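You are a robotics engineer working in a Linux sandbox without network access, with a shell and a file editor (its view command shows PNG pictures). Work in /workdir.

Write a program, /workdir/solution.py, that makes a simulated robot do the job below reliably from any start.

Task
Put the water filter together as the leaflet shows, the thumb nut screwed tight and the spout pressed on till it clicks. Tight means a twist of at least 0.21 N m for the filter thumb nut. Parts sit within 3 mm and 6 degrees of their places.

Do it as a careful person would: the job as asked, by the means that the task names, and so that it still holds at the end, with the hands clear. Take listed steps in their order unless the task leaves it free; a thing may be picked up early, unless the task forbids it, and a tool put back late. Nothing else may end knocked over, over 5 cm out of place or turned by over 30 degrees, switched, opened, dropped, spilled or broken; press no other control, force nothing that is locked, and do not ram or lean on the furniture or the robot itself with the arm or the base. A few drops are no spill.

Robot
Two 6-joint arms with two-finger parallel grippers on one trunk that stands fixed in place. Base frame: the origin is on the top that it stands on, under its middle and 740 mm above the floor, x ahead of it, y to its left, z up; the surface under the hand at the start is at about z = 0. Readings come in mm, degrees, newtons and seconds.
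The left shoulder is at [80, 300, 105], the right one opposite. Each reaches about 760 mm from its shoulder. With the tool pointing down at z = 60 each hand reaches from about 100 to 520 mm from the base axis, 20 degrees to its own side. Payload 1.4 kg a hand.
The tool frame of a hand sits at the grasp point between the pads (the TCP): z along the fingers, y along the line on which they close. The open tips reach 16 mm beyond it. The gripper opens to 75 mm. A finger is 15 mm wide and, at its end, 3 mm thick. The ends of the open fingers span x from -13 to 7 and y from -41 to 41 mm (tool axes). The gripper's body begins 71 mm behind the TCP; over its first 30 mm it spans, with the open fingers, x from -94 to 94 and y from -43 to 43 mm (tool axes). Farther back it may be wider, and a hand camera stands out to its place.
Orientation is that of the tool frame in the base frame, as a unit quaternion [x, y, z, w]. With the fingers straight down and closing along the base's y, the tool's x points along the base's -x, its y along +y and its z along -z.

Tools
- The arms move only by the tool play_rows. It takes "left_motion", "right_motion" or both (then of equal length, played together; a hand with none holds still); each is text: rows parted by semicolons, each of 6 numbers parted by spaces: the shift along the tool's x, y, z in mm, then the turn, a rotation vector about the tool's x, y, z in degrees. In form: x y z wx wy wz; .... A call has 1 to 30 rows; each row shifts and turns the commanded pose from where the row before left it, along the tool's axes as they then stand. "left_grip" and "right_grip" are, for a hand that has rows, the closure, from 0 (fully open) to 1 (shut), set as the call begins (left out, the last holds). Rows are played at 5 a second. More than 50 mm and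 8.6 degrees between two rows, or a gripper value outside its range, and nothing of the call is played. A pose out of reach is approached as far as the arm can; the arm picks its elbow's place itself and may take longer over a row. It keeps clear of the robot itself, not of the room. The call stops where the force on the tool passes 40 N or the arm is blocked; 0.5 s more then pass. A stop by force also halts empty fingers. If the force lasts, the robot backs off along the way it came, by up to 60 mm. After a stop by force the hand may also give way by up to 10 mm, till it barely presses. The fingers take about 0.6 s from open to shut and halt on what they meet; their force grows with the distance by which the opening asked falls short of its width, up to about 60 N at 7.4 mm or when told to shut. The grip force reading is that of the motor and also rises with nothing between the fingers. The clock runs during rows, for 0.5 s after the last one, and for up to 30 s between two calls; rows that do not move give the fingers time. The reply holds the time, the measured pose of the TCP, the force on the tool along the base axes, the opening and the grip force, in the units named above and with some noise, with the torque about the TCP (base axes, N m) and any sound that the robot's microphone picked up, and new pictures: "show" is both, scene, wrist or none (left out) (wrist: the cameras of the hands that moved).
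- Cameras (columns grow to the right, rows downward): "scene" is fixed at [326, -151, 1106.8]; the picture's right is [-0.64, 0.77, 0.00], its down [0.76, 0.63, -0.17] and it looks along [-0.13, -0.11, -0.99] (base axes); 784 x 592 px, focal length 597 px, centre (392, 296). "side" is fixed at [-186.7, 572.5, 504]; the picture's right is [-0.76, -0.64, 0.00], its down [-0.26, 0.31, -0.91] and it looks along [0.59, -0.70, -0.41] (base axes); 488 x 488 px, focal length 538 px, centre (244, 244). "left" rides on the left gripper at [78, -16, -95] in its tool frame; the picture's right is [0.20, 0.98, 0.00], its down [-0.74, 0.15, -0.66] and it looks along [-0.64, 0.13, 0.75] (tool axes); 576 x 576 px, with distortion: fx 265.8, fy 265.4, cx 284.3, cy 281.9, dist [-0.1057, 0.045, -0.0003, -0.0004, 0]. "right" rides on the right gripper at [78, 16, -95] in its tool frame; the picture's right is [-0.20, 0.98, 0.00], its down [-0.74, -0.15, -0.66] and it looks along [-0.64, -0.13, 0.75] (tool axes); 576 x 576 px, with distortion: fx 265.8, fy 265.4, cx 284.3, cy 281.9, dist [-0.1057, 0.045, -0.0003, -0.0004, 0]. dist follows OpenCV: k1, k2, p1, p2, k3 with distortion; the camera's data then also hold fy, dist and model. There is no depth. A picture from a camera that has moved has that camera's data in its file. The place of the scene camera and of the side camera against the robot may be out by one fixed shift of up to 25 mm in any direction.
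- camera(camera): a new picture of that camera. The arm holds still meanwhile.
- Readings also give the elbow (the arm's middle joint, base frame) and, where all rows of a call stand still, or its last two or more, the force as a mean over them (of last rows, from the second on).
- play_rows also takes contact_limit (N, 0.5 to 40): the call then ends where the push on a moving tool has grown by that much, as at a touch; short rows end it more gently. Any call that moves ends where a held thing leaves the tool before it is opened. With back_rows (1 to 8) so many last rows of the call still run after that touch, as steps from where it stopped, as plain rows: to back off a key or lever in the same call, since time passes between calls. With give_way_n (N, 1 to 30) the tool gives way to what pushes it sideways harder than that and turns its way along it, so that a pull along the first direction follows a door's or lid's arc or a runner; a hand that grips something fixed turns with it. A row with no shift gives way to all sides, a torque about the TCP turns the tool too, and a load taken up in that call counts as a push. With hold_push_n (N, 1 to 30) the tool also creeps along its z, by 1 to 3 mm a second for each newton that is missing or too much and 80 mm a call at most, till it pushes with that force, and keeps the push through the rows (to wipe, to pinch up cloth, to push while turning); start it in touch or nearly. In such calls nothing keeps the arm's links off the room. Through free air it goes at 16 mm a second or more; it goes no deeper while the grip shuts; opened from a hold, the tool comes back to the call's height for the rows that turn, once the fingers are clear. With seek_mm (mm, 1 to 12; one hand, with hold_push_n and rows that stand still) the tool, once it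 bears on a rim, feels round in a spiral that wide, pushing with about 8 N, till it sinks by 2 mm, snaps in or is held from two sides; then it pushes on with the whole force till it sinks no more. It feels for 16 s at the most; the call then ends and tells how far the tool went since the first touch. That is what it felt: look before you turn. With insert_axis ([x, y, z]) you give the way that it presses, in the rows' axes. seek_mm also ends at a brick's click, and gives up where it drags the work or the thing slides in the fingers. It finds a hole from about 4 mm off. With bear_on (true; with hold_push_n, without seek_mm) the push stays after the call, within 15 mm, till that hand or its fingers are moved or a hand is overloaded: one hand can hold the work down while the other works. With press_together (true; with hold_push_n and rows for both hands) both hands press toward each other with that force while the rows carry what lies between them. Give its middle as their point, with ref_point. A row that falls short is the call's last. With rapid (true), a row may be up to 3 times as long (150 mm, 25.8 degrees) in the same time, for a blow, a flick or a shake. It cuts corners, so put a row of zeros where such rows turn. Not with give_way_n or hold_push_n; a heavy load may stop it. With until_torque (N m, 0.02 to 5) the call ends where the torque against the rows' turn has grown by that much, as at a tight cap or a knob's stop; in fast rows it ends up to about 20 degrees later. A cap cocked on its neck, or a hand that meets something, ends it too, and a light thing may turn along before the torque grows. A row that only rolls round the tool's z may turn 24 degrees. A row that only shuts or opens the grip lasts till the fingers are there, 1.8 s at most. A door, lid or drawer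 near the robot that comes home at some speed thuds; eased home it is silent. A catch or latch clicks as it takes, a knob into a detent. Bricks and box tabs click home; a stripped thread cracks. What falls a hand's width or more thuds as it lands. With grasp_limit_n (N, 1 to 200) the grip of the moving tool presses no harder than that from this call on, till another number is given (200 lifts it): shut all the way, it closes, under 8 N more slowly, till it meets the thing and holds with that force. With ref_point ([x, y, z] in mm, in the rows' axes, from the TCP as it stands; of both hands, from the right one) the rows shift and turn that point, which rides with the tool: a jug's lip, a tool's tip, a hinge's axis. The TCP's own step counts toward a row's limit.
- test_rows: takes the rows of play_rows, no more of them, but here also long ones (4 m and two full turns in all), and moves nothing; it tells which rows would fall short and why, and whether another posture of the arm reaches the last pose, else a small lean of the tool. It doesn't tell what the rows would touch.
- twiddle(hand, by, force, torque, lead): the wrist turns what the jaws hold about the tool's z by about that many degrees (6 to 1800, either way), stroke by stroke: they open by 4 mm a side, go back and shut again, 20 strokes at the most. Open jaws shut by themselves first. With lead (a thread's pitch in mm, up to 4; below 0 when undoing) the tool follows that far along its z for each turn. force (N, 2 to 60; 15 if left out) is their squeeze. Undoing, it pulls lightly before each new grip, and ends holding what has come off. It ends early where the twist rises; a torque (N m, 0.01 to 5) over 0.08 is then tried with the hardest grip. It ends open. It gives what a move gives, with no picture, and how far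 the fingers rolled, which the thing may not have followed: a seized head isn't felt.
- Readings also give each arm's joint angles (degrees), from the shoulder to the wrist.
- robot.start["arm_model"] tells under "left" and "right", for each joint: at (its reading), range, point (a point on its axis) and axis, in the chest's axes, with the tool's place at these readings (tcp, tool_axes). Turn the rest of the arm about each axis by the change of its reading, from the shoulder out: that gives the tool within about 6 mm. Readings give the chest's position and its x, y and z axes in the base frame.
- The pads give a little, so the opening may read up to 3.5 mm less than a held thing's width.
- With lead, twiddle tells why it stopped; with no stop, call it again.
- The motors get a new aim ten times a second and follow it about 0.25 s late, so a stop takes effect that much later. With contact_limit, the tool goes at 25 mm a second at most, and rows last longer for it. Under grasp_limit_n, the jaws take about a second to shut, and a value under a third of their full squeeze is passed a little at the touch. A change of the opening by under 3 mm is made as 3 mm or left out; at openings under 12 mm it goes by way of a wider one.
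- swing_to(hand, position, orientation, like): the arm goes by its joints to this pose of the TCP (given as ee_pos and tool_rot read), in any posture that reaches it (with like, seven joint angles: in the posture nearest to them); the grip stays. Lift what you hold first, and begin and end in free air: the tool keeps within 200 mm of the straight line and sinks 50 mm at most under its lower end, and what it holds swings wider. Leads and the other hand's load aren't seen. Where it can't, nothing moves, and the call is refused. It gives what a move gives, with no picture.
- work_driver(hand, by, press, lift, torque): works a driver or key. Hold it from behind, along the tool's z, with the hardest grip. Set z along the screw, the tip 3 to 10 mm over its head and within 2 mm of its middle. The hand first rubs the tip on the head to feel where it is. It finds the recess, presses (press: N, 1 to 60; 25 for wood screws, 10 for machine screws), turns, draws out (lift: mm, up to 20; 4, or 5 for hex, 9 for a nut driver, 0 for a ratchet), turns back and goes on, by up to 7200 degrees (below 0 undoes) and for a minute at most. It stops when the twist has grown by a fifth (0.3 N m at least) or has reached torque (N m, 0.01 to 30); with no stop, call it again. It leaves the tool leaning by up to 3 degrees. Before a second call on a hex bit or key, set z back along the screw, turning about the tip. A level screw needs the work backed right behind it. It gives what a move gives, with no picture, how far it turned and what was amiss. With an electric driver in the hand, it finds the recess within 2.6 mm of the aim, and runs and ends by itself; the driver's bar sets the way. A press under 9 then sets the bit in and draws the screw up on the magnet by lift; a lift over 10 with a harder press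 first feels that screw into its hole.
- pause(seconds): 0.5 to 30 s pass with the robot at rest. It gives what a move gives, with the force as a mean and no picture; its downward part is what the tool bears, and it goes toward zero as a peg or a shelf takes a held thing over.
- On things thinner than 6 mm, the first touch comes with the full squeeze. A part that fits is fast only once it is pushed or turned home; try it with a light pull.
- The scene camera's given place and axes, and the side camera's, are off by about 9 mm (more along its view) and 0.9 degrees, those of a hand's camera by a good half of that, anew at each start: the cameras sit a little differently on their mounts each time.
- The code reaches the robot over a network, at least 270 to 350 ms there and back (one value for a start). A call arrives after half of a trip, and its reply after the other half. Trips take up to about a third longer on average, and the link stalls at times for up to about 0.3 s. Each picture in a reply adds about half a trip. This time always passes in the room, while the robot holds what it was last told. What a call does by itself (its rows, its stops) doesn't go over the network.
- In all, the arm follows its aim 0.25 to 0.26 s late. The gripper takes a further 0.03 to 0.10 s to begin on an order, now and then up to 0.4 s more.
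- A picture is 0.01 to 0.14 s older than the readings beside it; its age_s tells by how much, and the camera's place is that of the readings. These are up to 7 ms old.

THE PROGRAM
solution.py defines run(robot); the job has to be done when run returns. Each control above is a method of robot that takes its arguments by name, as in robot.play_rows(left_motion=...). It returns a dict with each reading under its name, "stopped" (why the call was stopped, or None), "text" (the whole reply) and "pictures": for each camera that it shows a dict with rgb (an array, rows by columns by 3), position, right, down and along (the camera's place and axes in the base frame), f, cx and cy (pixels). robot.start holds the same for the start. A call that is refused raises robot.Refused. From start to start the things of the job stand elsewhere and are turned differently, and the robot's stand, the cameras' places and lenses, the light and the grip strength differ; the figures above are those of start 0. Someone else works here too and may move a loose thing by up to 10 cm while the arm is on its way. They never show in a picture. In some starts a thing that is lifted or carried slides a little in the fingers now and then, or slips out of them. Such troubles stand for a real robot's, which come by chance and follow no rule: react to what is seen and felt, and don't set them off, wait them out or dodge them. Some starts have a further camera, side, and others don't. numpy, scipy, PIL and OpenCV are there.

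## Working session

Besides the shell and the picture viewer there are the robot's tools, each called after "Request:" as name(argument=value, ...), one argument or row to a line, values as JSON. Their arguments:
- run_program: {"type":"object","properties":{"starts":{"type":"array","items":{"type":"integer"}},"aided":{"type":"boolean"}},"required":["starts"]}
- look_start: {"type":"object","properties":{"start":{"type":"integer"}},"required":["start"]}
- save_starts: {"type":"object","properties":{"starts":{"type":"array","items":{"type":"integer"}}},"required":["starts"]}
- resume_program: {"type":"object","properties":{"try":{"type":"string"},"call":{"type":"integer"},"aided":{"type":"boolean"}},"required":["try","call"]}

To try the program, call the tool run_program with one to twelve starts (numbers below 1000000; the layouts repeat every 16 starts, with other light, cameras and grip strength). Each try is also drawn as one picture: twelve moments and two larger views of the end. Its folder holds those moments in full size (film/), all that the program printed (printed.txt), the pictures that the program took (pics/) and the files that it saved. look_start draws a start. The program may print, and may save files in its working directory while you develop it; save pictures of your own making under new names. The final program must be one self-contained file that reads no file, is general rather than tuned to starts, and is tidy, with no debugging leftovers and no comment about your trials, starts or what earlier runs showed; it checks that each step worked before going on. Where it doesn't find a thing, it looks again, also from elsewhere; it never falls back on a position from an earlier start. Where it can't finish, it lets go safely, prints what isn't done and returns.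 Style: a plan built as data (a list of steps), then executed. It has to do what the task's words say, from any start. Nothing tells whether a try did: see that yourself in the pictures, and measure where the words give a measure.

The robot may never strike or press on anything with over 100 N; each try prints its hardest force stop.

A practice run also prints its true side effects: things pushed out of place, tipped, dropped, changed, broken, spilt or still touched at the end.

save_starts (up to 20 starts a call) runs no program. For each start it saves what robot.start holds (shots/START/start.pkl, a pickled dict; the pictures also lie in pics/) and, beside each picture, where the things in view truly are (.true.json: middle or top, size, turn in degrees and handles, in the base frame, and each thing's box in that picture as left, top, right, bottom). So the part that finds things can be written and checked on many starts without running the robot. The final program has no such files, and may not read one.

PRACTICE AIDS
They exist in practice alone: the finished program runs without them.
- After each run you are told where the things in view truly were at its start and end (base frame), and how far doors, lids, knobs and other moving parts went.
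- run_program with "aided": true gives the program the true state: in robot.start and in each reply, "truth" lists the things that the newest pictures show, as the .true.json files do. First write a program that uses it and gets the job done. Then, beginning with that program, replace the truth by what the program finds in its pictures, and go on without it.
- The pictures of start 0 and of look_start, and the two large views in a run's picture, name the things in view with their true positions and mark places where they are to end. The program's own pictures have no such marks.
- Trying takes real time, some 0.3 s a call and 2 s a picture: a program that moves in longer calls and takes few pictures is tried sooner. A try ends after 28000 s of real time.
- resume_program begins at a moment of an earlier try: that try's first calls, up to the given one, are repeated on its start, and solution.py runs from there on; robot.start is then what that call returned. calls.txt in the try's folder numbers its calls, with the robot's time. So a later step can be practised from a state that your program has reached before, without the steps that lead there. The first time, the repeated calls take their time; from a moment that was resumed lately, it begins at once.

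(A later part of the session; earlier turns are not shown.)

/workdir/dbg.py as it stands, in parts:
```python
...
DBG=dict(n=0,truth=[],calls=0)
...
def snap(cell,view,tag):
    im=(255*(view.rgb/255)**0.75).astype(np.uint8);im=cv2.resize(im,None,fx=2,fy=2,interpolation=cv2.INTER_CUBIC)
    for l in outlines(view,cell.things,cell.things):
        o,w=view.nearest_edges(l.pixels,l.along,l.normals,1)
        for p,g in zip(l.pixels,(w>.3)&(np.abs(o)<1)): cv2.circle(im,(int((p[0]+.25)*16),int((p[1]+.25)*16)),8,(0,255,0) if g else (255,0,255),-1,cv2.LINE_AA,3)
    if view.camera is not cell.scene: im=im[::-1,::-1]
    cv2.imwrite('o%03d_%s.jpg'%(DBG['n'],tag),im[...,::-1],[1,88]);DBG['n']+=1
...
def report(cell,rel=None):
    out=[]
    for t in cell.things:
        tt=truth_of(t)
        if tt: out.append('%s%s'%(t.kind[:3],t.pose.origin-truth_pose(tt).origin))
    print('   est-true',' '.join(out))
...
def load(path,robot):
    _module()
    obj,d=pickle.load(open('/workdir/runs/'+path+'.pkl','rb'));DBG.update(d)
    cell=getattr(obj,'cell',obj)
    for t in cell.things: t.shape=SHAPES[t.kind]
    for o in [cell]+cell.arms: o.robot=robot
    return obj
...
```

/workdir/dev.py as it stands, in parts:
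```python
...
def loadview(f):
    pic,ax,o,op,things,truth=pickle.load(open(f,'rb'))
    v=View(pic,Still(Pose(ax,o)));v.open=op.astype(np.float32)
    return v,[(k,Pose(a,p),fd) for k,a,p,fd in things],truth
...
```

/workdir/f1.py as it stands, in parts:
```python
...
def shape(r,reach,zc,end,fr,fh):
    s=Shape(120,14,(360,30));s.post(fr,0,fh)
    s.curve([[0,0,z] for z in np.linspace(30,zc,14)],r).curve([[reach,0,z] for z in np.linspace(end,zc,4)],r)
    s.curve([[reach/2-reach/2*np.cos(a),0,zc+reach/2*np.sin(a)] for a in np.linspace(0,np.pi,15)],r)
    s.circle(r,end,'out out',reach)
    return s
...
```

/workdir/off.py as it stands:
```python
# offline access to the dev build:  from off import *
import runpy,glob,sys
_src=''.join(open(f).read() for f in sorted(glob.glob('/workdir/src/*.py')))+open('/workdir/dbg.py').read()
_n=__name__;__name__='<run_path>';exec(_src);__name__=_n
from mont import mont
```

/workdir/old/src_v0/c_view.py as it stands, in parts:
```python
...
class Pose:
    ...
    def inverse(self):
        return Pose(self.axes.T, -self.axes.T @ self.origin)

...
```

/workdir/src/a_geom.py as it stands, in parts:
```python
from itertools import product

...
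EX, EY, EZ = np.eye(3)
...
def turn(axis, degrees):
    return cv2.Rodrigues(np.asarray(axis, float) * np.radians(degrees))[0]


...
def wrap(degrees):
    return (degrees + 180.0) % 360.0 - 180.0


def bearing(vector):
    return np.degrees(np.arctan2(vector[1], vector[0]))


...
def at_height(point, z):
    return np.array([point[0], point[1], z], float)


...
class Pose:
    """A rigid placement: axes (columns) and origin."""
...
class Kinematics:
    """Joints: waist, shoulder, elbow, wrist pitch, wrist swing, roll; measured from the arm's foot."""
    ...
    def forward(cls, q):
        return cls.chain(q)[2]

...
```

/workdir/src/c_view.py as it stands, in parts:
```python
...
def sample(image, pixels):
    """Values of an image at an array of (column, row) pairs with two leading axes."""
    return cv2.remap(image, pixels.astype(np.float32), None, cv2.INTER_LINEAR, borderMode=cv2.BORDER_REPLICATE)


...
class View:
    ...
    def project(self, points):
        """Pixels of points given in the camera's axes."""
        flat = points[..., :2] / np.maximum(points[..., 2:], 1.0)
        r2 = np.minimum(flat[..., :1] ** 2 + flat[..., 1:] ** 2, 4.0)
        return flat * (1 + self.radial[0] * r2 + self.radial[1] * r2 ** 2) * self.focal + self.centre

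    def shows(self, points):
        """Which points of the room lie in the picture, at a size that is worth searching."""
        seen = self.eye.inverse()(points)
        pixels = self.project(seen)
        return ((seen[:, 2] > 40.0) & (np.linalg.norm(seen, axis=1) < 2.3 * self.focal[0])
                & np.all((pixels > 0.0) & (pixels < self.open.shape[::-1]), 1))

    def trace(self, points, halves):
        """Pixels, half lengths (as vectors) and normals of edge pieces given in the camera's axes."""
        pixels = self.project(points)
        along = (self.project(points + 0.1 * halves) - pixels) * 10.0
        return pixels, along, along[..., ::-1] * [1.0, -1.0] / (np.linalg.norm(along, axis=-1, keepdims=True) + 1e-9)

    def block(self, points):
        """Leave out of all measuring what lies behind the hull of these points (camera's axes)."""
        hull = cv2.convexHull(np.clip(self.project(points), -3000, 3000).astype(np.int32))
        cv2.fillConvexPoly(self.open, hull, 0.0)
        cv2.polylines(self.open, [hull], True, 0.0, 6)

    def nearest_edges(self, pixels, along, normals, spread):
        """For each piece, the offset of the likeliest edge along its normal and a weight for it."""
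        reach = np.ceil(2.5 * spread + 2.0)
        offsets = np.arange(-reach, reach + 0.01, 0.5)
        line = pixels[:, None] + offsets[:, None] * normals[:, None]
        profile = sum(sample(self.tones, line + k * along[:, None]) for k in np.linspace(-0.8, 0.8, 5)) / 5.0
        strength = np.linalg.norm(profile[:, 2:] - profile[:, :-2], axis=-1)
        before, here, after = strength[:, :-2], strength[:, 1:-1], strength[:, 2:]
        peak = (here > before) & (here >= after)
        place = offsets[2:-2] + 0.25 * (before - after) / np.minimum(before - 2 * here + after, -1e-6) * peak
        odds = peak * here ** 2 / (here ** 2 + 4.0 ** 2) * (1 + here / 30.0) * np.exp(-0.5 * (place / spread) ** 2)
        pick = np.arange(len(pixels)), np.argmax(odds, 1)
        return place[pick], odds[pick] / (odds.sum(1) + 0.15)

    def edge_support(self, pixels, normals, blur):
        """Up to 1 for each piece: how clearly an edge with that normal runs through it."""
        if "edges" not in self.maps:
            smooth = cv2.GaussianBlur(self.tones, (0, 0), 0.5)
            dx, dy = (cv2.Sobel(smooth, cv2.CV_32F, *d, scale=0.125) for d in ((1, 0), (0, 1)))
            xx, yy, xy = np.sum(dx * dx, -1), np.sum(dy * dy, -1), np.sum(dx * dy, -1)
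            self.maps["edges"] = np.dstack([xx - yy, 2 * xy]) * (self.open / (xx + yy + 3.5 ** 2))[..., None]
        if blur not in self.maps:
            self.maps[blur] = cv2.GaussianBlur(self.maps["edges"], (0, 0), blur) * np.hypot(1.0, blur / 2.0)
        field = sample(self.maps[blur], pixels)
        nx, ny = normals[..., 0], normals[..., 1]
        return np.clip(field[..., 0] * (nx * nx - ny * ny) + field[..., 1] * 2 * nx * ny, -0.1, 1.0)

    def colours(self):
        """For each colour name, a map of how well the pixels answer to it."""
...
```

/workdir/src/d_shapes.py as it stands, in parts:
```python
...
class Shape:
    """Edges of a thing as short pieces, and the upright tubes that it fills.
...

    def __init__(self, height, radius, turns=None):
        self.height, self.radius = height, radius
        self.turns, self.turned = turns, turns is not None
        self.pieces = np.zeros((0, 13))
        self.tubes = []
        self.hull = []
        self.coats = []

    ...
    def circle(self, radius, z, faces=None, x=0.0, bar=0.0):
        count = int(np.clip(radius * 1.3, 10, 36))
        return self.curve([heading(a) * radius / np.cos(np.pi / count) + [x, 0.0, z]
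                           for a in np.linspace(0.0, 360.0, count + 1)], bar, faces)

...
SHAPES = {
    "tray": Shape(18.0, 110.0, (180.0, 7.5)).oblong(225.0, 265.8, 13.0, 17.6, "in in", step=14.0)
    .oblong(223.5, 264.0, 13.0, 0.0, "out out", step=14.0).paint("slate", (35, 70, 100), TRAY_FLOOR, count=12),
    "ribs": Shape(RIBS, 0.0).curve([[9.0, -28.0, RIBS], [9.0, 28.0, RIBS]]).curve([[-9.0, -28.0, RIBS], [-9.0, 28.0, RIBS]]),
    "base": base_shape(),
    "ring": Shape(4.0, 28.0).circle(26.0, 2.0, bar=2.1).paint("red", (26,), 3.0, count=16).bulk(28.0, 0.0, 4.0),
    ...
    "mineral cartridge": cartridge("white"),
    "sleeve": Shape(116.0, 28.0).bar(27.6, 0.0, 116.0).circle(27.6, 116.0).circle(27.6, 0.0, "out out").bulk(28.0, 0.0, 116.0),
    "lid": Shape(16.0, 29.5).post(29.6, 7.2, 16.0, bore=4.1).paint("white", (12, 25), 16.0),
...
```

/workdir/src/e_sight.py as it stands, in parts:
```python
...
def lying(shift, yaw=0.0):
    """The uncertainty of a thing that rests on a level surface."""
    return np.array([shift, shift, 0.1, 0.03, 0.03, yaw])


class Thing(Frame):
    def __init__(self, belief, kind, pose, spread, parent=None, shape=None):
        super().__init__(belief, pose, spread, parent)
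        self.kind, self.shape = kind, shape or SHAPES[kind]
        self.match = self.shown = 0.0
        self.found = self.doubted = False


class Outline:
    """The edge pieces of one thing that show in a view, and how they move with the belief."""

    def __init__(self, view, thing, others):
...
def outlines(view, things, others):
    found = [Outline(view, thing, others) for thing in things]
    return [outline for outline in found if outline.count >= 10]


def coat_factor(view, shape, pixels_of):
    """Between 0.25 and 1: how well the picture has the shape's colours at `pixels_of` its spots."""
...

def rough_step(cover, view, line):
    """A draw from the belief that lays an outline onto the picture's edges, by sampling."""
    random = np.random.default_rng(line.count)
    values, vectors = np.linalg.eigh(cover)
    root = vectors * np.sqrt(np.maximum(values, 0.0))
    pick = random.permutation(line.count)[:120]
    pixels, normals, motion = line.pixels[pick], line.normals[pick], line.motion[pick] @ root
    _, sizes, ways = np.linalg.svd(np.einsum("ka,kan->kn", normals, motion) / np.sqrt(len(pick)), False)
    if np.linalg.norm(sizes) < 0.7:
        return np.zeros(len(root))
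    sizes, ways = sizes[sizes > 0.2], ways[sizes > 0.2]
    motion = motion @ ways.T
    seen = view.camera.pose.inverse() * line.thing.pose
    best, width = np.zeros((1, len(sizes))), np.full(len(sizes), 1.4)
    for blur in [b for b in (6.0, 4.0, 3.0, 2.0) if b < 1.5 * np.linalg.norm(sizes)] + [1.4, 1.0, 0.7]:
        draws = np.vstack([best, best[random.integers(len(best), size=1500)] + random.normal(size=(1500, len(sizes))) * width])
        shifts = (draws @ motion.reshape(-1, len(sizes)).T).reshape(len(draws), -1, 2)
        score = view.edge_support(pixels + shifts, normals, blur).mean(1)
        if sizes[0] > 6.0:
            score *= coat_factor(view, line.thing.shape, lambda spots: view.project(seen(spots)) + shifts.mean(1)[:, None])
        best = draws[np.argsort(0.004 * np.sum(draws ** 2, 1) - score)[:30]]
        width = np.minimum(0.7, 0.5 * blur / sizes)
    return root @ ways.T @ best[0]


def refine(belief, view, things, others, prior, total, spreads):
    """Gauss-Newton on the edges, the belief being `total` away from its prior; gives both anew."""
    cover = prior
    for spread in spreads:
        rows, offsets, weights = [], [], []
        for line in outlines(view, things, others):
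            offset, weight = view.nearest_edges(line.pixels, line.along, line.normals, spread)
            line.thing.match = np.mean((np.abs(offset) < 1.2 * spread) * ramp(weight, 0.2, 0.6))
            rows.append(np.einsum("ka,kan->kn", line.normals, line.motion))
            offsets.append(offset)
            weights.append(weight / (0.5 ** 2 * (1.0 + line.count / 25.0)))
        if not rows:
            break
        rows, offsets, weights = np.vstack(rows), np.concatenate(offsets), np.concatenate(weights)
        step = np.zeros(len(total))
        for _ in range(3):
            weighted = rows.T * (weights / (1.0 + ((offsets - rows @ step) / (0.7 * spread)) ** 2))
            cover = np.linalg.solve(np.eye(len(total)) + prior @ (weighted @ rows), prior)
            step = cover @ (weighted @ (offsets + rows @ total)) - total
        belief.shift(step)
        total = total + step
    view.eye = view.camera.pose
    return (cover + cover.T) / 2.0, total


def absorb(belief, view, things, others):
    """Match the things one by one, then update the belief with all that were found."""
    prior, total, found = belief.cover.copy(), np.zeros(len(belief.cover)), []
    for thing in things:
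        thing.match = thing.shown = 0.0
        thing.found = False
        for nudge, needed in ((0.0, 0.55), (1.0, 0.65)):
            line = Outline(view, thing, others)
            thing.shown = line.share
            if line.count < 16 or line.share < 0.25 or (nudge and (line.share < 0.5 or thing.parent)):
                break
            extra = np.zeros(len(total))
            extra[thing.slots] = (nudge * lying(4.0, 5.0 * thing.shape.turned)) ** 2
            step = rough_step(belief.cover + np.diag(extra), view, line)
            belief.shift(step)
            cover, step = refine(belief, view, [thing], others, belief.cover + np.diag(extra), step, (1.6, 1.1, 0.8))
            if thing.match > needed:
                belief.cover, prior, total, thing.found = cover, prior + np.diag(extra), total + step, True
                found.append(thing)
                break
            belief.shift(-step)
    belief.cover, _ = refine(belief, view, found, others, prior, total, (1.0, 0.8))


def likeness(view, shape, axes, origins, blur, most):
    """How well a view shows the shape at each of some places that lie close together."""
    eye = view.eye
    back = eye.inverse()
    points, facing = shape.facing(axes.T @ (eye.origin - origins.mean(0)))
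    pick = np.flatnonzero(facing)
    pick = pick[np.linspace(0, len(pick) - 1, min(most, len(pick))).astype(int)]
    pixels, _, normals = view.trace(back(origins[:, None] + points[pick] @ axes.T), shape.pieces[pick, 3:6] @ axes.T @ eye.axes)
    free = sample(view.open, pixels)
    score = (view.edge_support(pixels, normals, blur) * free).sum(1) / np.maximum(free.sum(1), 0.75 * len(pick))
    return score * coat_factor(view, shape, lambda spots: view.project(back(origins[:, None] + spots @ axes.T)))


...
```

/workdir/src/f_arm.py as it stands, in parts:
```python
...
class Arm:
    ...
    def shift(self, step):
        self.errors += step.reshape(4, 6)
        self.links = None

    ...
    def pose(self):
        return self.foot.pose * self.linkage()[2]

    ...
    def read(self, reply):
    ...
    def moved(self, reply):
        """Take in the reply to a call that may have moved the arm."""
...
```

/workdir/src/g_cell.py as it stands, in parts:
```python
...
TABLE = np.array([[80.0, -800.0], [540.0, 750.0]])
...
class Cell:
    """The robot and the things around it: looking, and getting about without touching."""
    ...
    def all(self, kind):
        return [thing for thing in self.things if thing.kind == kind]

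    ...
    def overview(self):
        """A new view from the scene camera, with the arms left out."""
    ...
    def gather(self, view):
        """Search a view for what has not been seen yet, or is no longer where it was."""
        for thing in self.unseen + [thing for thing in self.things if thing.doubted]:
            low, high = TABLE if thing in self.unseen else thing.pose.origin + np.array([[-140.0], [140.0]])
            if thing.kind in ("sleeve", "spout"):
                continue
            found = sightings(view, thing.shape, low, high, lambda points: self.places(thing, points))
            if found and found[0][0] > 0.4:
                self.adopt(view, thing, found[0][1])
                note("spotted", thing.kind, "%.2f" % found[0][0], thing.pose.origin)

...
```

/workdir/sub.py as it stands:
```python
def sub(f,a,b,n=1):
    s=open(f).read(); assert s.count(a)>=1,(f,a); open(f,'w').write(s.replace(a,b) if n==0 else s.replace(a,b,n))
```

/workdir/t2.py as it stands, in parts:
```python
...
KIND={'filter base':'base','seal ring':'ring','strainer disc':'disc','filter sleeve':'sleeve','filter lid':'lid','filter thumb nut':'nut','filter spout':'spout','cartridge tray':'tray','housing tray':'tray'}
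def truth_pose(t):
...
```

```bash
cd /workdir && python3 - <<'E'
from sub import sub
s=open('src/e_sight.py').read()
i=s.index('def rough_step(');j=s.index('def refine(')
s=s[:i]+'''def rough_step(cover, view, lines):
    """A draw from the belief that lays some outlines onto the picture's edges, by sampling."""
    random = np.random.default_rng(len(lines))
    values, vectors = np.linalg.eigh(cover)
    root = vectors * np.sqrt(np.maximum(values, 0.0))
    picks = [random.permutation(line.count)[:max(120 // len(lines), 36)] for line in lines]
    motions = [line.motion[pick] @ root for line, pick in zip(lines, picks)]
    across = np.vstack([np.einsum("ka,kan->kn", line.normals[pick], motion) for line, pick, motion in zip(lines, picks, motions)])
    _, sizes, ways = np.linalg.svd(across / np.sqrt(len(across)), False)
    if np.linalg.norm(sizes) < 0.7:
        return np.zeros(len(root))
    sizes, ways = sizes[sizes > 0.2][:7], ways[sizes > 0.2][:7]
    best, width = np.zeros((1, len(sizes))), np.full(len(sizes), 1.4)
    for blur in [b for b in (6.0, 6.0, 4.0, 3.0, 2.0) if b < 1.5 * np.linalg.norm(sizes)] + [1.4, 1.0, 0.7]:
        draws = np.vstack([best, best[random.integers(len(best), size=1500)] + random.normal(size=(1500, len(sizes))) * width])
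        score = 0.0
        for line, pick, motion in zip(lines, picks, motions):
            shifts = (draws @ (motion @ ways.T).reshape(-1, len(sizes)).T).reshape(len(draws), -1, 2)
            support = view.edge_support(line.pixels[pick] + shifts, line.normals[pick], blur, line.thing.shape.contrast).mean(1)
            if sizes[0] > 6.0:
                seen = view.camera.pose.inverse() * line.thing.pose
                support *= coat_factor(view, line.thing.shape, lambda spots: view.project(seen(spots)) + shifts.mean(1)[:, None])
            score = score + support / len(lines)
        best = draws[np.argsort(0.004 * np.sum(draws ** 2, 1) - score)[:30]]
        width = np.minimum(0.7, (0.5 if blur < 6.0 else 0.8) * blur / sizes)
    return root @ ways.T @ best[0]


'''+s[j:]
i=s.index('def absorb(');j=s.index('def likeness(')
s=s[:i]+'''def absorb(belief, view, things, others):
    """Match the things all together and the rest one by one; update the belief with those found."""
    prior, total, found = belief.cover.copy(), np.zeros(len(belief.cover)), []
    for thing in things:
        line = Outline(view, thing, others)
        thing.match, thing.found = 0.0, False
        thing.shown = line.share * (line.count >= 16 and np.linalg.norm(thing.pose.origin - view.eye.origin) < 1.75 * view.focal[0])
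    shown = [thing for thing in things if thing.shown > 0.25]
    tries = [([thing for thing in shown if thing.standing() and not thing.doubted], 0.0, 0.55)]
    tries += [([thing], 0.0, 0.55) for thing in shown]
    tries += [([thing], 1.0, 0.65) for thing in shown if thing.shown > 0.5 and not thing.parent]
    for group, nudge, needed in tries:
        lines = outlines(view, [thing for thing in group if not thing.found], others)
        if not lines:
            continue
        group, extra = [line.thing for line in lines], np.zeros(len(total))
        extra[group[0].slots] = (nudge * lying(4.0, 5.0 * group[0].shape.turned)) ** 2
        loose = belief.cover + np.diag(extra)
        step = rough_step(loose, view, lines)
        belief.shift(step)
        cover, step = refine(belief, view, group, others, loose, step, (1.6, 1.1, 0.8))
        good = [thing for thing in group if thing.match > needed]
        if 2 * len(good) < len(group):
            belief.shift(-step)
            continue
        if len(good) < len(group):
            cover, step = refine(belief, view, good, others, loose, step, (1.0, 0.8))
        belief.cover, prior, total, found = cover, prior + np.diag(extra), total + step, found + good
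        for thing in good:
            thing.found = True
    belief.cover, _ = refine(belief, view, found, others, prior, total, (1.0, 0.8))


'''+s[j:]
s=s.replace('''        self.found = self.doubted = False
''','''        self.found = self.doubted = False

    def standing(self):
        """Whether it rests on the table or on other things, and is not in a hand."""
        return self.parent is None or isinstance(self.parent, Thing)
''')
s=s.replace("line.normals, spread)\n","line.normals, spread, line.thing.shape.contrast)\n")
s=s.replace("view.edge_support(pixels, normals, blur) * free","view.edge_support(pixels, normals, blur, shape.contrast) * free")
open('src/e_sight.py','w').write(s)
sub('src/c_view.py','def nearest_edges(self, pixels, along, normals, spread):','def nearest_edges(self, pixels, along, normals, spread, contrast):')
sub('src/c_view.py','(here ** 2 + 4.0 ** 2)','(here ** 2 + (4.0 * contrast) ** 2)')
s=open('src/c_view.py').read()
i=s.index('    def edge_support(');j=s.index('        nx, ny = normals')
s=s[:i]+'''    def edge_support(self, pixels, normals, blur, contrast):
        """Up to 1 for each piece: how clearly an edge with that normal runs through it."""
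        if contrast not in self.maps:
            smooth = cv2.GaussianBlur(self.tones, (0, 0), 0.5)
            dx, dy = (cv2.Sobel(smooth, cv2.CV_32F, *d, scale=0.125) for d in ((1, 0), (0, 1)))
            xx, yy, xy = np.sum(dx * dx, -1), np.sum(dy * dy, -1), np.sum(dx * dy, -1)
            self.maps[contrast] = np.dstack([xx - yy, 2 * xy]) * (self.open / (xx + yy + (3.5 * contrast) ** 2))[..., None]
        if (contrast, blur) not in self.maps:
            self.maps[contrast, blur] = cv2.GaussianBlur(self.maps[contrast], (0, 0), blur) * np.hypot(1.0, blur / 2.0)
        field = sample(self.maps[contrast, blur], pixels)
'''+s[j:]
open('src/c_view.py','w').write(s)
sub('src/d_shapes.py','''turns=None):
        self.height, self.radius = height, radius''','''turns=None, contrast=1.0):
        self.height, self.radius, self.contrast = height, radius, contrast''')
sub('src/d_shapes.py','"sleeve": Shape(116.0, 28.0)','"sleeve": Shape(116.0, 28.0, contrast=0.4)')
sub('dbg.py','view.nearest_edges(l.pixels,l.along,l.normals,1)','view.nearest_edges(l.pixels,l.along,l.normals,1,l.thing.shape.contrast)')
E
cat > replay.py <<'E'
from off import *
import json,re
from PIL import Image
class Tape:
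    def __init__(s,d):
        n=int(d.split('start')[-1]);s.start=pickle.load(open(f'/workdir/shots/{n}/start.pkl','rb'));s.d=d
        fh=open(d+'/joints.pkl','rb');s.J={}
        while True:
            try: r=pickle.load(fh);s.J[r[1]]=r
            except EOFError: break
        s.pics=[f for f in sorted(glob.glob(d+'/pics/*.png')) if '/000_' not in f]
        s.kinds=[l.split()[-1] for l in open(d+'/calls.txt') if l.strip()]
        s.truth=pickle.load(open(sorted(glob.glob(d+'/v*.pkl'))[-1],'rb'))[-1]
    def pic(s,f):
        j=json.load(open(f[:-4]+'.json'));k=f[:-4].split('_')[-1];p=dict(s.start['pictures'][k]);p['rgb']=np.array(Image.open(f).convert('RGB'));return p
    def camera(s,camera): return {'pictures':{'scene':s.now}}
    def events(s,cell):
        pics=list(s.pics);last={}
        for c,kind in enumerate(s.kinds,1):
            if kind=='camera':
                s.now=s.pic(pics.pop(0));yield None
            else:
                name,_,ok,cmd,q,F,T=s.J[c];arm=[a for a in cell.arms if a.name==name][0];p=Kinematics.forward(q)
                rep={name+'_tool_rot':Rotation.from_matrix(p.axes).as_quat(),name+'_ee_pos':p.origin+arm.stand,name+'_finger_gap':75.,name+'_ft_force':F,name+'_torque':T}
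                look=name in last and np.allclose(last[name],cmd) and pics and name in pics[0];last[name]=cmd
                if look: rep['pictures']={name:s.pic(pics.pop(0))}
                arm.moved(rep)
                if look: yield arm
E
cat > t5.py <<'E'
from replay import *
import off
os.makedirs('/tmp/w',exist_ok=True);os.chdir('/tmp/w')
for n in eval(sys.argv[1]):
    tape=Tape(f'/workdir/runs/022_start{n}');cell=Cell(tape);DBG['truth']=tape.truth;DBG['n']=n*100;DBG['quiet']=len(sys.argv)<3;print('start',n)
    if DBG['quiet']: off.note=lambda *a:None
    for arm in tape.events(cell):
        cell.gather(cell.look(arm) if arm else cell.overview())
    report(cell)
E
time python3 t5.py [11] v
```

```text
start 11
   spotted tray 0.88 [240.3 142.3   0. ]
   spotted tray 0.83 [ 289.4 -462.5    0. ]
   spotted base 0.79 [ 338.3 -257.7    0. ]
   spotted ring 0.92 [176.6 217.3  13. ]
   spotted resin cartridge 0.94 [ 337.6 -530.6    6. ]
   spotted lid 0.93 [239.9 149.7   6. ]
   spotted mineral cartridge 0.92 [ 338.2 -393.2    6. ]
   spotted disc 0.79 [ 216.7 -462.1   13. ]
   spotted disc 0.76 [ 216.7 -530.8   13. ]
   spotted disc 0.69 [ 216.7 -393.9   13. ]
   spotted carbon cartridge 0.69 [ 338.2 -461.7    6. ]
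   spotted nut 0.75 [155.3 111.1   6. ]
   look 1100 c0 l jump [-7.5 -5.4  6.6 -1.1 -2.4 -0.6] tr8 ri10 li10 nu8
   look 1101 c0 l jump [ 1.2 -0.1 -0.9  0.3 -0.   0.3] tr10 ri9 li10 nu9
   look 1102 c0 l jump [-1.3  0.3  0.8 -0.  -0.1 -0.1] ba8
   look 1103 c0 r jump [-8.2 -1.6  6.6  0.5 -0.9 -0.7] tr9 re8 mi7 di7 di7 ca9
   look 1104 c0 r jump [ 1.  -0.7 -0.3 -0.1 -0.3  0.1] tr10 ba7 re8 mi9 di6 di7 di7 ca9
   look 1105 c0 r jump [ 0.4 -0.2 -0.1 -0.1  0.  -0.1] tr10 re7 mi7 di8 di7 di9 ca9
   look 1106 c0 r jump [ 1.1  0.3  0.6 -0.1 -0.2  0.1] tr10 ba7 re8 mi7 di9 di8 ca8
   est-true tra[-3.1 -3.2  0.1] tra[-6.9 -1.2 -0.4] bas[-5.5 -1.9  0. ] rin[-2.1 -1.8  0. ] res[-7.  -2.5 -0. ] lid[-3.1 -2.4 -0.1] min[-7.  -1.4  0.1] dis[-7.1 -1.6  0.2] dis[-7.4 -1.9  0. ] dis[-7.1 -1.3  0.2] car[-6.7 -2.1 -0.1] nut[-3.1 -1.5  0. ]
real	0m6.544s
user	0m9.840s
sys	0m0.160s
```

```bash
cd /workdir && python3 t5.py [1,2,3,4,6,7,15] v | grep -v spotted | cut -c1-200
```

```text
start 1
   look 100 c0 l jump [ 1.4 -5.4  3.3 -2.7  0.9  1.2] tr9 ri8 li9 nu9
   look 101 c0 l jump [-1.   1.8  1.1 -0.2  0.2 -0.1] tr9 ri8 li9 nu9
   look 102 c0 l jump [-0.2 -0.2  0.3 -0.3 -0.1 -0. ] tr7 ri8 li9 nu10
   look 103 c0 l jump [-0.4  0.2 -1.2  0.3  0.   0.1] ba8
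   look 104 c0 r jump [-1.8 -3.6  3.  -1.2  0.5  0.2] tr8 re9 mi10 di8 di8 di9 ca10
   look 105 c0 r jump [ 0.5 -0.1  1.  -0.  -0.1  0.4] tr10 ba8 re10 mi9 di9 di8 di9 ca10
   look 106 c0 r jump [ 1.2  0.8 -0.3 -0.  -0.2 -0.1] tr8 re9 mi10 di9 di9 di9 ca9
   look 107 c0 r jump [ 0.2 -0.4  0.8  0.  -0.2 -0. ] tr10 ba7 mi9 di10 di9 ca9
   est-true tra[-0.6 -4.5  0. ] tra[-2.8 -2.8 -0.2] bas[-0.7 -3.3 -0. ] rin[-0.1 -3.7  0.1] res[-1.9 -3.  -0.1] lid[ 0.3 -3.9 -0.1] min[-2.1 -2.6  0.1] dis[-1.6 -2.7  0. ] dis[-1.4 -2.7  0.1] dis[-1.7
start 2
   look 200 c0 r jump [-0.7  4.3  0.7  0.7 -0.2  0.9] tr10 re10 mi10 di9 di9 di9 ca10
   look 201 c0 r jump [-0.2  0.6  1.1 -0.  -0.   0.1] tr9 ba8 re10 mi10 di9 di9 di10 ca10
   look 202 c0 r jump [ 1.3  0.4 -0.4  0.1 -0.  -0. ] tr9 re10 mi10 di9 di9 di10 ca9
   look 203 c0 r jump [ 1.8 -1.3  1.1 -0.2 -0.2  0.2] tr10 ba8 mi9 di10 di9 ca10
   look 204 c0 l jump [ 0.3 -4.1  5.9 -2.1 -1.  -3.1] tr10 ri9 li9 nu9
   look 205 c0 l jump [-0.2  0.2 -0.2  0.2 -0.1 -0.1] tr10 ri9 li10 nu8
   look 206 c0 l jump [ 0.9 -0.2  0.2 -0.1 -0.2 -0.2] tr10 ri9 li10 nu9
   look 207 c0 l jump [-0.1  0.2 -0.1  0.1 -0.1  0. ] ba8
   est-true tra[-2.1  3.1  0.1] tra[0.2 0.5 0.1] bas[-1.3  1.8 -0. ] rin[0.5 1.2 0.1] res[-1.9  2.9 -0.1] lid[ 0.   1.1 -0.2] min[-1.8  2.3  0.1] dis[-1.1  2.4 -0.1] dis[-0.8  2.2 -0. ] dis[-1.2  2.7 
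start 3
   look 300 c0 l jump [-5.1 -8.6  9.5 -3.5 -0.8 -0.1] ba9
   look 301 c0 r jump [ 3.6 -4.2 10.4 -2.5 -3.8  4. ] tr10 re10 mi9 di9 di9 di9 ca10
   look 302 c0 r jump [ 3.6 -0.6 -2.4 -0.2 -0.2 -0. ] tr10 re10 mi8 di7 di8 di9 ca10
   look 303 c0 r jump [ 0.2 -0.2  0.4 -0.  -0.2  0. ] tr10 re10 mi9 di9 di9 di9 ca10
   look 304 c0 r jump [ 0.5 -2.1  2.3  0.3 -0.1 -0. ] ba9 mi9
   look 305 c0 l jump [ 0.3  1.7 -0.3 -0.2 -0.2  0.2] tr10 li9 ri9
   look 306 c0 l jump [ 0.2 -0.1  0.  -0.2 -0.1 -0.2] tr10 li9 ri9
   look 307 c0 l jump [ 1.2 -0.5 -0.5  0.3 -0.2  0.1] tr10 ba8 di8
   est-true tra[ 5.1 -6.1 -0.1] tra[ 7.  -5.3 -0. ] bas[ 6.2 -6.1 -0.1] res[ 4.9 -6.5  0.1] lid[ 7.1 -5.2 -0. ] min[ 4.7 -6.   0. ] dis[ 4.8 -5.8  0.1] dis[ 4.6 -5.9  0.1] dis[ 4.4 -6.1 -0. ] car[ 5.1
start 4
   look 400 c0 l jump [ 6.4  6.1  1.9  1.7 -0.8  0.2] tr9 li9 nu8
   look 401 c0 r jump [ 4.3  4.6  5.4  0.2 -2.1  1. ] tr9 ba7 ri9 li10 nu9
   look 402 c0 l jump [-4.   3.2  1.4  0.4  0.   0.4] tr10 ri8 li9 nu9
   look 403 c0 l jump [-0.6  0.4  0.2 -0.2  0.  -0. ] tr9 ri6 li9 nu8
   look 404 c0 l jump [ 1.2  0.2 -0.  -0.1 -0.1 -0.2] tr9 ri6 li8 nu9
   est-true tra[ 3.5  3.5 -0.1] tra[1.6 3.4 0. ] bas[2. 3. 0.] rin[2.1 3.9 0.4] res[2.6 3.1 0. ] lid[2.9 3.1 0. ] dis[ 2.4  3.4 -0. ] dis[2.4 3.4 0. ] car[ 2.8  3.3 -0. ] nut[ 2.4  3.6 -0.4] min[2.1 3
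start 6
   look 600 c0 l jump [-2.1 -8.7  9.5 -2.9 -2.8  1.3] tr10 ri9 li10 nu9
   look 601 c0 l jump [ 2.  -0.8 -0.9 -0.2 -0.2 -0.2] tr10 ri8 li10 nu9
   look 602 c0 l jump [ 2.  -1.5  0.2  0.1 -0.3  0.3] tr10 ri10 li9 nu10
   look 603 c0 l jump [ 1.7  1.   0.3  0.1 -0.2 -0.1] tr10 ba8
   look 604 c0 r jump [ 5.7  7.4 -0.5  2.5 -0.2  1.1] tr10 re9 mi10 di8 di9 di9 ca10
   look 605 c0 r jump [ 1.3  0.9  1.2 -0.  -0.3  0.3] tr10 ba8 re9 mi10 di8 di8 di9 ca10
   look 606 c0 r jump [ 0.4 -0.5  0.3  0.1  0.1  0.2] tr9 re10 mi10 di9 di9 di8 ca9
   look 607 c0 r jump [ 1.7 -1.9  0.1 -0.5 -0.2  0.2] tr10 tr10 BA1 mi9 ca7
   est-true tra[-0.7  1.   0.2] tra[ 0.7  1.2 -0.3] bas[ 19.5 -69.4  -0. ] rin[-0.4  0.8  0.1] res[0.9 1.4 0. ] lid[-1.1  1.3 -0.1] min[0.2 1.7 0.1] dis[1.1 1.3 0.1] dis[1.1 1.2 0.1] dis[1.3 1.3 0.1] 
start 7
   look 700 c0 l jump [ -6.3 -12.3   6.1  -3.1  -0.3   0.3] tr10 ba8 LI0
   look 701 c0 l jump [-0.4  1.   0.9 -0.3 -0.  -0.1] tr10 li9 nu8 ri10
   look 702 c0 l jump [ 1.   0.6  0.1  0.1 -0.1 -0. ] tr10 li10 nu8 ri8
   look 703 c0 l jump [ 0.5 -0.6 -0.   0.  -0.   0. ] tr10 ba8
   look 704 c0 r jump [ -4.3 -10.    6.8  -0.3   1.7  -2.1] tr8 re10 mi10 di8 di9 di9 ca10
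   look 705 c0 r jump [ 6.7 -0.1 -4.4  0.3 -0.2  0.6] tr9 re10 mi8 di8 di8 ca10
   look 706 c0 r jump [-0.6  0.8  0.3 -0.1 -0.4 -0.3] tr7 re9 mi9 di9 di10 ca9
   look 707 c0 r jump [-1.3  1.2 -3.1 -0.9 -0.6 -0. ] ba8
   est-true tra[ 0.5 -2.7  0.1] tra[-4.7 -4.4 -0.1] bas[-1.8 -3.1  0.1] res[-3.7 -6.9 -0.1] lid[-0.1 -2.8 -0.1] min[-2.5 -6.1  0.1] dis[-2.8 -4.9 -0. ] dis[-3.4 -5.9  0.2] dis[-4.  -6.6  0.1] car[-2.9
start 15
   look 1500 c0 l jump [ 0.4  6.1 12.4  0.3 -3.9 -0.9] tr10 ba8
   look 1501 c0 r jump [-1.7  6.9  5.6  1.5  0.6 -2. ] tr10 re9 LI3 di9 di10 di10 ca10
   look 1502 c0 r jump [ 1.3 -1.1 -0.8 -0.1  0.1  0.3] tr10 re10 LI4 di9 di9 di9 ca10
   look 1503 c0 r jump [ 0.6 -0.  -0.3  0.1  0.   0.1] tr10 re10 LI4 di7 di8 ca10
   look 1504 c0 r jump [-0.4  0.1  0.4 -0.1 -0.2 -0.2] tr10 re10 LI4 di9 di10 ca9
   look 1505 c0 r jump [ 0.7 -0.1  0.8  0.  -0.2  0. ] ba8 LI2
   look 1506 c0 l jump [-0.4 -0.8 -1.4  0.2 -0.3  0.3] tr10 ba8 di6
   est-true tra[-2.3  5.3  0.1] tra[-0.3  7.1 -0. ] bas[0.1 5.1 0. ] rin[-2.7  9.7  0. ] res[-0.6  5.  -0.1] lid[ 117.9 -524.2   -0. ] dis[-0.2  5.5  0. ] dis[-0.4  5.1  0.1] dis[-0.5  4.9  0.1] car[-
```

```bash
cd /workdir && python3 - <<'E'
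from sub import sub
s=open('src/e_sight.py').read()
i=s.index('def likeness(')
s=s[:i]+'''def unexplained(view, things):
    """The same view with the things that are known left out."""
    rest = copy(view)
    rest.open, rest.maps = view.open.copy(), {"colours": view.colours()}
    for thing in things:
        points = (view.eye.inverse() * thing.pose)(thing.shape.pieces[:, :3])
        if thing.kind == "tray":
            for point, pixel in zip(points, view.project(points)):
                if point[2] > 40.0:
                    cv2.circle(rest.open, pixel.astype(int), int(1.0 + 8.0 * view.focal[0] / np.linalg.norm(point)), 0.0, -1)
        elif thing.shape.coats and points[:, 2].min() > 20.0:
            rest.block(points[thing.shape.pieces[:, 2] < 40.0])
    return rest


def likeness(views, shape, axes, origins, blur, most):
    """How well some views show the shape at each of some places that lie close together; `blur` is in mm."""
    scores = []
    for view in views:
        eye = view.eye
        back = eye.inverse()
        points, facing = shape.facing(axes.T @ (eye.origin - origins.mean(0)))
        pick = np.flatnonzero(facing)
        pick = pick[np.linspace(0, len(pick) - 1, min(most, len(pick))).astype(int)]
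        pixels, _, normals = view.trace(back(origins[:, None] + points[pick] @ axes.T), shape.pieces[pick, 3:6] @ axes.T @ eye.axes)
        width = 2.0 ** np.round(np.log2(np.clip(blur * view.focal[0] / np.linalg.norm(eye.origin - origins.mean(0)), 0.5, 8.0)))
        free = sample(view.open, pixels)
        score = (view.edge_support(pixels, normals, width, shape.contrast) * free).sum(1) / np.maximum(free.sum(1), 0.75 * len(pick))
        scores.append(score * coat_factor(view, shape, lambda spots: view.project(back(origins[:, None] + spots @ axes.T))))
    return np.mean(scores, 0)


def sightings(views, shape, low, high, rest):
    """The best places (score, pose) for a shape between two corners, best first.

    `rest` turns points of the table into the places at which the thing could stand there.
    """
    turns = np.arange(0.0, *shape.turns) if shape.turned else np.zeros(1)
    step = float(np.clip(shape.radius / 6.0, 3.0, 12.0))
    tile = np.mgrid[:16, :16, :1].reshape(3, -1).T * step
    seeds = []
    for corner in np.mgrid[low[0]:high[0]:16 * step, low[1]:high[1]:16 * step].reshape(2, -1).T:
        origins = tile + at_height(corner, 0.0)
        origins = rest(origins[np.all(origins[:, :2] < high[:2], 1)])
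        origins = origins[views[-1].shows(origins)]
        for yaw in turns if len(origins) else ():
            score = likeness(views, shape, turn(EZ, yaw), origins, 0.4 * step, 48)
            seeds += [(score[k], origins[k], yaw) for k in np.argsort(-score)[:3]]
    seeds.sort(key=lambda seed: -seed[0])
    tried, found = [], []
    for _, origin, yaw in seeds:
        if len(found) < 12 and all(np.linalg.norm(origin - o) > 2.5 * step or abs(wrap(yaw - y)) > 35.0 for o, y in tried):
            tried.append((origin, yaw))
            for share, blur in ((0.5, 0.2), (0.2, 0.08), (0.08, 0.0)):
                origins = origin + (np.mgrid[-2:3, -2:3, :1].reshape(3, -1).T * share * step)
                yaws = yaw + (np.arange(-2, 3) * share * shape.turns[1] if shape.turned else turns)
                scores = np.array([likeness(views, shape, turn(EZ, y), origins, blur * step, 160) for y in yaws])
                i, k = np.unravel_index(np.argmax(scores), scores.shape)
                origin, yaw = origins[k], yaws[i]
            found.append((scores.max(), Pose(turn(EZ, yaw), origin)))
    return sorted(found, key=lambda pair: -pair[0])


'''
open('src/e_sight.py','w').write(s)
sub('src/a_geom.py','from itertools','from copy import copy\nfrom itertools')
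sub('src/g_cell.py','sightings(view, thing','sightings([view], thing')
E
cat > t4.py <<'E'
from dev import *
from t2 import truth_pose,KIND
import time,types
def cases(n):
  out=[]
  for f in sorted(glob.glob('/tmp/w/v%s0?.pkl'%n)):
    v,T,tr=loadview(f);TT={KIND.get(t['name'],t['name']):truth_pose(t) for t in tr if 'foot_top_z' in t}
    ref=[(k,p) for k,p,fd in T if k in('nut','ring','lid') and fd]
    if not ref or 'sleeve' not in TT: continue
    off=ref[0][1].origin-TT[ref[0][0]].origin;off[2]=0
    u=unexplained(v,[types.SimpleNamespace(kind=k,pose=p,shape=SHAPES[k]) for k,p,_ in T])
    out.append((f,u,T,{k:Pose(p.axes,p.origin+off) for k,p in TT.items()}))
  return out
def search(vs,T,TT,kind):
    trays=[p for k,p,_ in T if k=='tray']
    def rest(o):
        ok=np.any([np.all(np.abs(p.inverse()(o)[:,:2])<[100,120],1) for p in trays],0)
        for k,p,_ in T:
            if k not in('tray','sleeve','spout'): ok&=np.linalg.norm((o-p.origin)[:,:2],axis=1)>.85*(SHAPES[k].radius+SHAPES[kind].radius)
        return (o+[0,0,6])[ok]
    return sightings(vs,SHAPES[kind],TABLE[0],TABLE[1],rest)
def rate(vs,T,TT,kind):
    F=search(vs,T,TT,kind);q=TT[kind]
    ok=[np.linalg.norm(p.origin-q.origin)<9 and (kind!='spout' or abs(wrap(bearing(p.axes[:,0])-bearing(q.axes[:,0])))<15) for _,p in F]
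    near=[np.linalg.norm(p.origin-q.origin)<9 for _,p in F]
    return '%2d/%2d/%2d'%(100*max([s for (s,_),o in zip(F,ok) if o] or [0]),100*max([s for (s,_),o,n in zip(F,ok,near) if n and not o] or [0]),100*max([s for (s,_),n in zip(F,near) if not n] or [0]))
if __name__=='__main__':
  for n in (1,2,3,4,6,7,11):
    C=cases(n)[-3:]
    for kind in sys.argv[1:]:
        print('%2d'%n,kind.ljust(6),*[rate([c[1]],c[2],c[3],kind) for c in C],' all',rate([c[1] for c in C],*C[-1][2:],kind))
E
python3 t4.py sleeve spout | sort -k2,2 -s
```

```text
 1 sleeve 66/ 0/39 58/ 0/33 50/ 0/29  all 56/ 0/23
 2 sleeve 63/ 0/37 63/ 0/40 61/ 0/33  all 58/ 0/29
 3 sleeve 70/ 0/35 72/ 0/34  all 70/ 0/26
 4 sleeve 49/ 0/28 57/ 0/23 56/ 0/32  all 53/ 0/22
 6 sleeve 65/ 0/40 66/ 0/23 59/ 0/26  all 48/ 0/19
 7 sleeve 55/ 0/41 61/ 0/29  all 55/ 0/29
11 sleeve 53/ 0/34 61/ 0/29  all 56/ 0/29
 1 spout  68/66/53  0/ 0/67 57/48/42  all 56/43/37
 2 spout  58/50/47  0/42/49 63/48/47  all 52/36/30
 3 spout   0/50/53  0/ 0/61  all  0/45/50
 4 spout  66/46/55 58/47/58 66/52/54  all 63/47/40
 6 spout   0/52/55 52/56/62 65/45/56  all 52/45/32
 7 spout  52/37/43 52/47/56  all 50/35/33
11 spout  50/40/50 58/61/40  all 52/40/39
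```

```bash
cd /workdir && python3 - <<'E'
from sub import sub
s=open('src/e_sight.py').read()
i=s.index('def likeness(');j=s.index('def sightings(')
s=s[:i]+'''def likeness(views, shape, axes, origins, blur, most):
    """How well some views show the shape at each of some places that lie close together.

    The lower, middle and upper third of the outline all have to show; `blur` is in mm.
    """
    support, room, count = np.zeros((3, len(origins), 3))
    for view in views:
        eye = view.eye
        back = eye.inverse()
        points, facing = shape.facing(axes.T @ (eye.origin - origins.mean(0)))
        pick = np.flatnonzero(facing)
        pick = pick[np.argsort(shape.pieces[pick, 2], kind="stable")][np.linspace(0, len(pick) - 1, most).astype(int)]
        pixels, _, normals = view.trace(back(origins[:, None] + points[pick] @ axes.T), shape.pieces[pick, 3:6] @ axes.T @ eye.axes)
        width = 2.0 ** np.round(np.log2(np.clip(blur * view.focal[0] / np.linalg.norm(eye.origin - origins.mean(0)), 0.5, 8.0)))
        free = sample(view.open, pixels)
        coat = coat_factor(view, shape, lambda spots: view.project(back(origins[:, None] + spots @ axes.T)))
        support += ((view.edge_support(pixels, normals, width, shape.contrast) * free).T * coat).T.reshape(len(origins), 3, -1).mean(2)
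        room += free.reshape(len(origins), 3, -1).mean(2)
        count += 1.0
    return np.prod(np.maximum(support / np.maximum(room, 0.7 * count ** 0.7), 0.02), 1) ** (1.0 / 3.0)


'''+s[j:]
s=s.replace('''        if len(found) < 12 and all(np.linalg.norm(origin - o) > 2.5 * step or abs(wrap(yaw - y)) > 35.0 for o, y in tried):
            tried.append((origin, yaw))
            for share, blur in ((0.5, 0.2), (0.2, 0.08), (0.08, 0.0)):
                origins = origin + (np.mgrid[-2:3, -2:3, :1].reshape(3, -1).T * share * step)
                yaws = yaw + (np.arange(-2, 3) * share * shape.turns[1] if shape.turned else turns)
                scores = np.array([likeness(views, shape, turn(EZ, y), origins, blur * step, 160) for y in yaws])
''','''        if len(found) < 8 and all(np.linalg.norm(origin - o) > 2.5 * step or abs(wrap(yaw - y)) > 65.0 for o, y in tried):
            tried.append((origin, yaw))
            for share, blur, wide in ((0.5, 0.2, 2), (0.2, 0.08, 10), (0.08, 0.0, 2)):
                origins = origin + (np.mgrid[-2:3, -2:3, :1].reshape(3, -1).T * share * step)
                yaws = yaw + (np.arange(-wide, wide + 1) * share * shape.turns[1] if shape.turned else turns)
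                scores = np.array([likeness(views, shape, turn(EZ, y), origins, blur * step, 150) for y in yaws])
''')
s=s.replace("elif thing.shape.coats and points[:, 2].min() > 20.0:\n            rest.block(points[thing.shape.pieces[:, 2] < 40.0])",
 "elif thing.kind not in (\"ribs\", \"spout\") and points[:, 2].min() > 20.0:\n            rest.block(points[(thing.shape.pieces[:, 2] < 40.0) | (thing.kind != \"base\")])")
open('src/e_sight.py','w').write(s)
sub('t4.py',"    u=unexplained(v,[","    if sys.argv[1]=='spout': T=T+[('sleeve',Pose(None,TT['sleeve'].origin+off),1)]\n    u=unexplained(v,[")
E
python3 t4.py sleeve; time python3 t4.py spout
```

```text
 1 sleeve 65/ 0/35 59/ 0/26 49/ 0/29  all 57/ 0/24
 2 sleeve 60/ 0/31 61/ 0/37 58/ 0/31  all 57/ 0/28
 3 sleeve 70/ 0/33 70/ 0/32  all 70/ 0/26
 4 sleeve 41/ 0/27 53/ 0/21 57/ 0/30  all 51/ 0/18
 6 sleeve 64/ 0/37 63/ 0/21 58/ 0/23  all 46/ 0/20
 7 sleeve 55/ 0/39 61/ 0/27  all 58/ 0/28
11 sleeve 51/ 0/33 60/ 0/27  all 59/ 0/31
 1 spout  62/42/50  0/ 0/59 53/33/37  all 56/37/36
 2 spout  50/42/29 40/40/45 58/45/42  all 53/37/33
 3 spout   0/ 0/52  0/46/57  all 49/46/36
 4 spout  58/43/49 53/43/52 61/44/46  all 62/34/28
 6 spout  57/42/51 47/41/57 59/43/40  all 54/37/35
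 7 spout  53/ 0/41 53/45/53  all 53/30/34
11 spout  44/ 0/51  0/56/50  all 51/47/37
real	0m20.534s
user	0m20.415s
sys	0m0.132s
```

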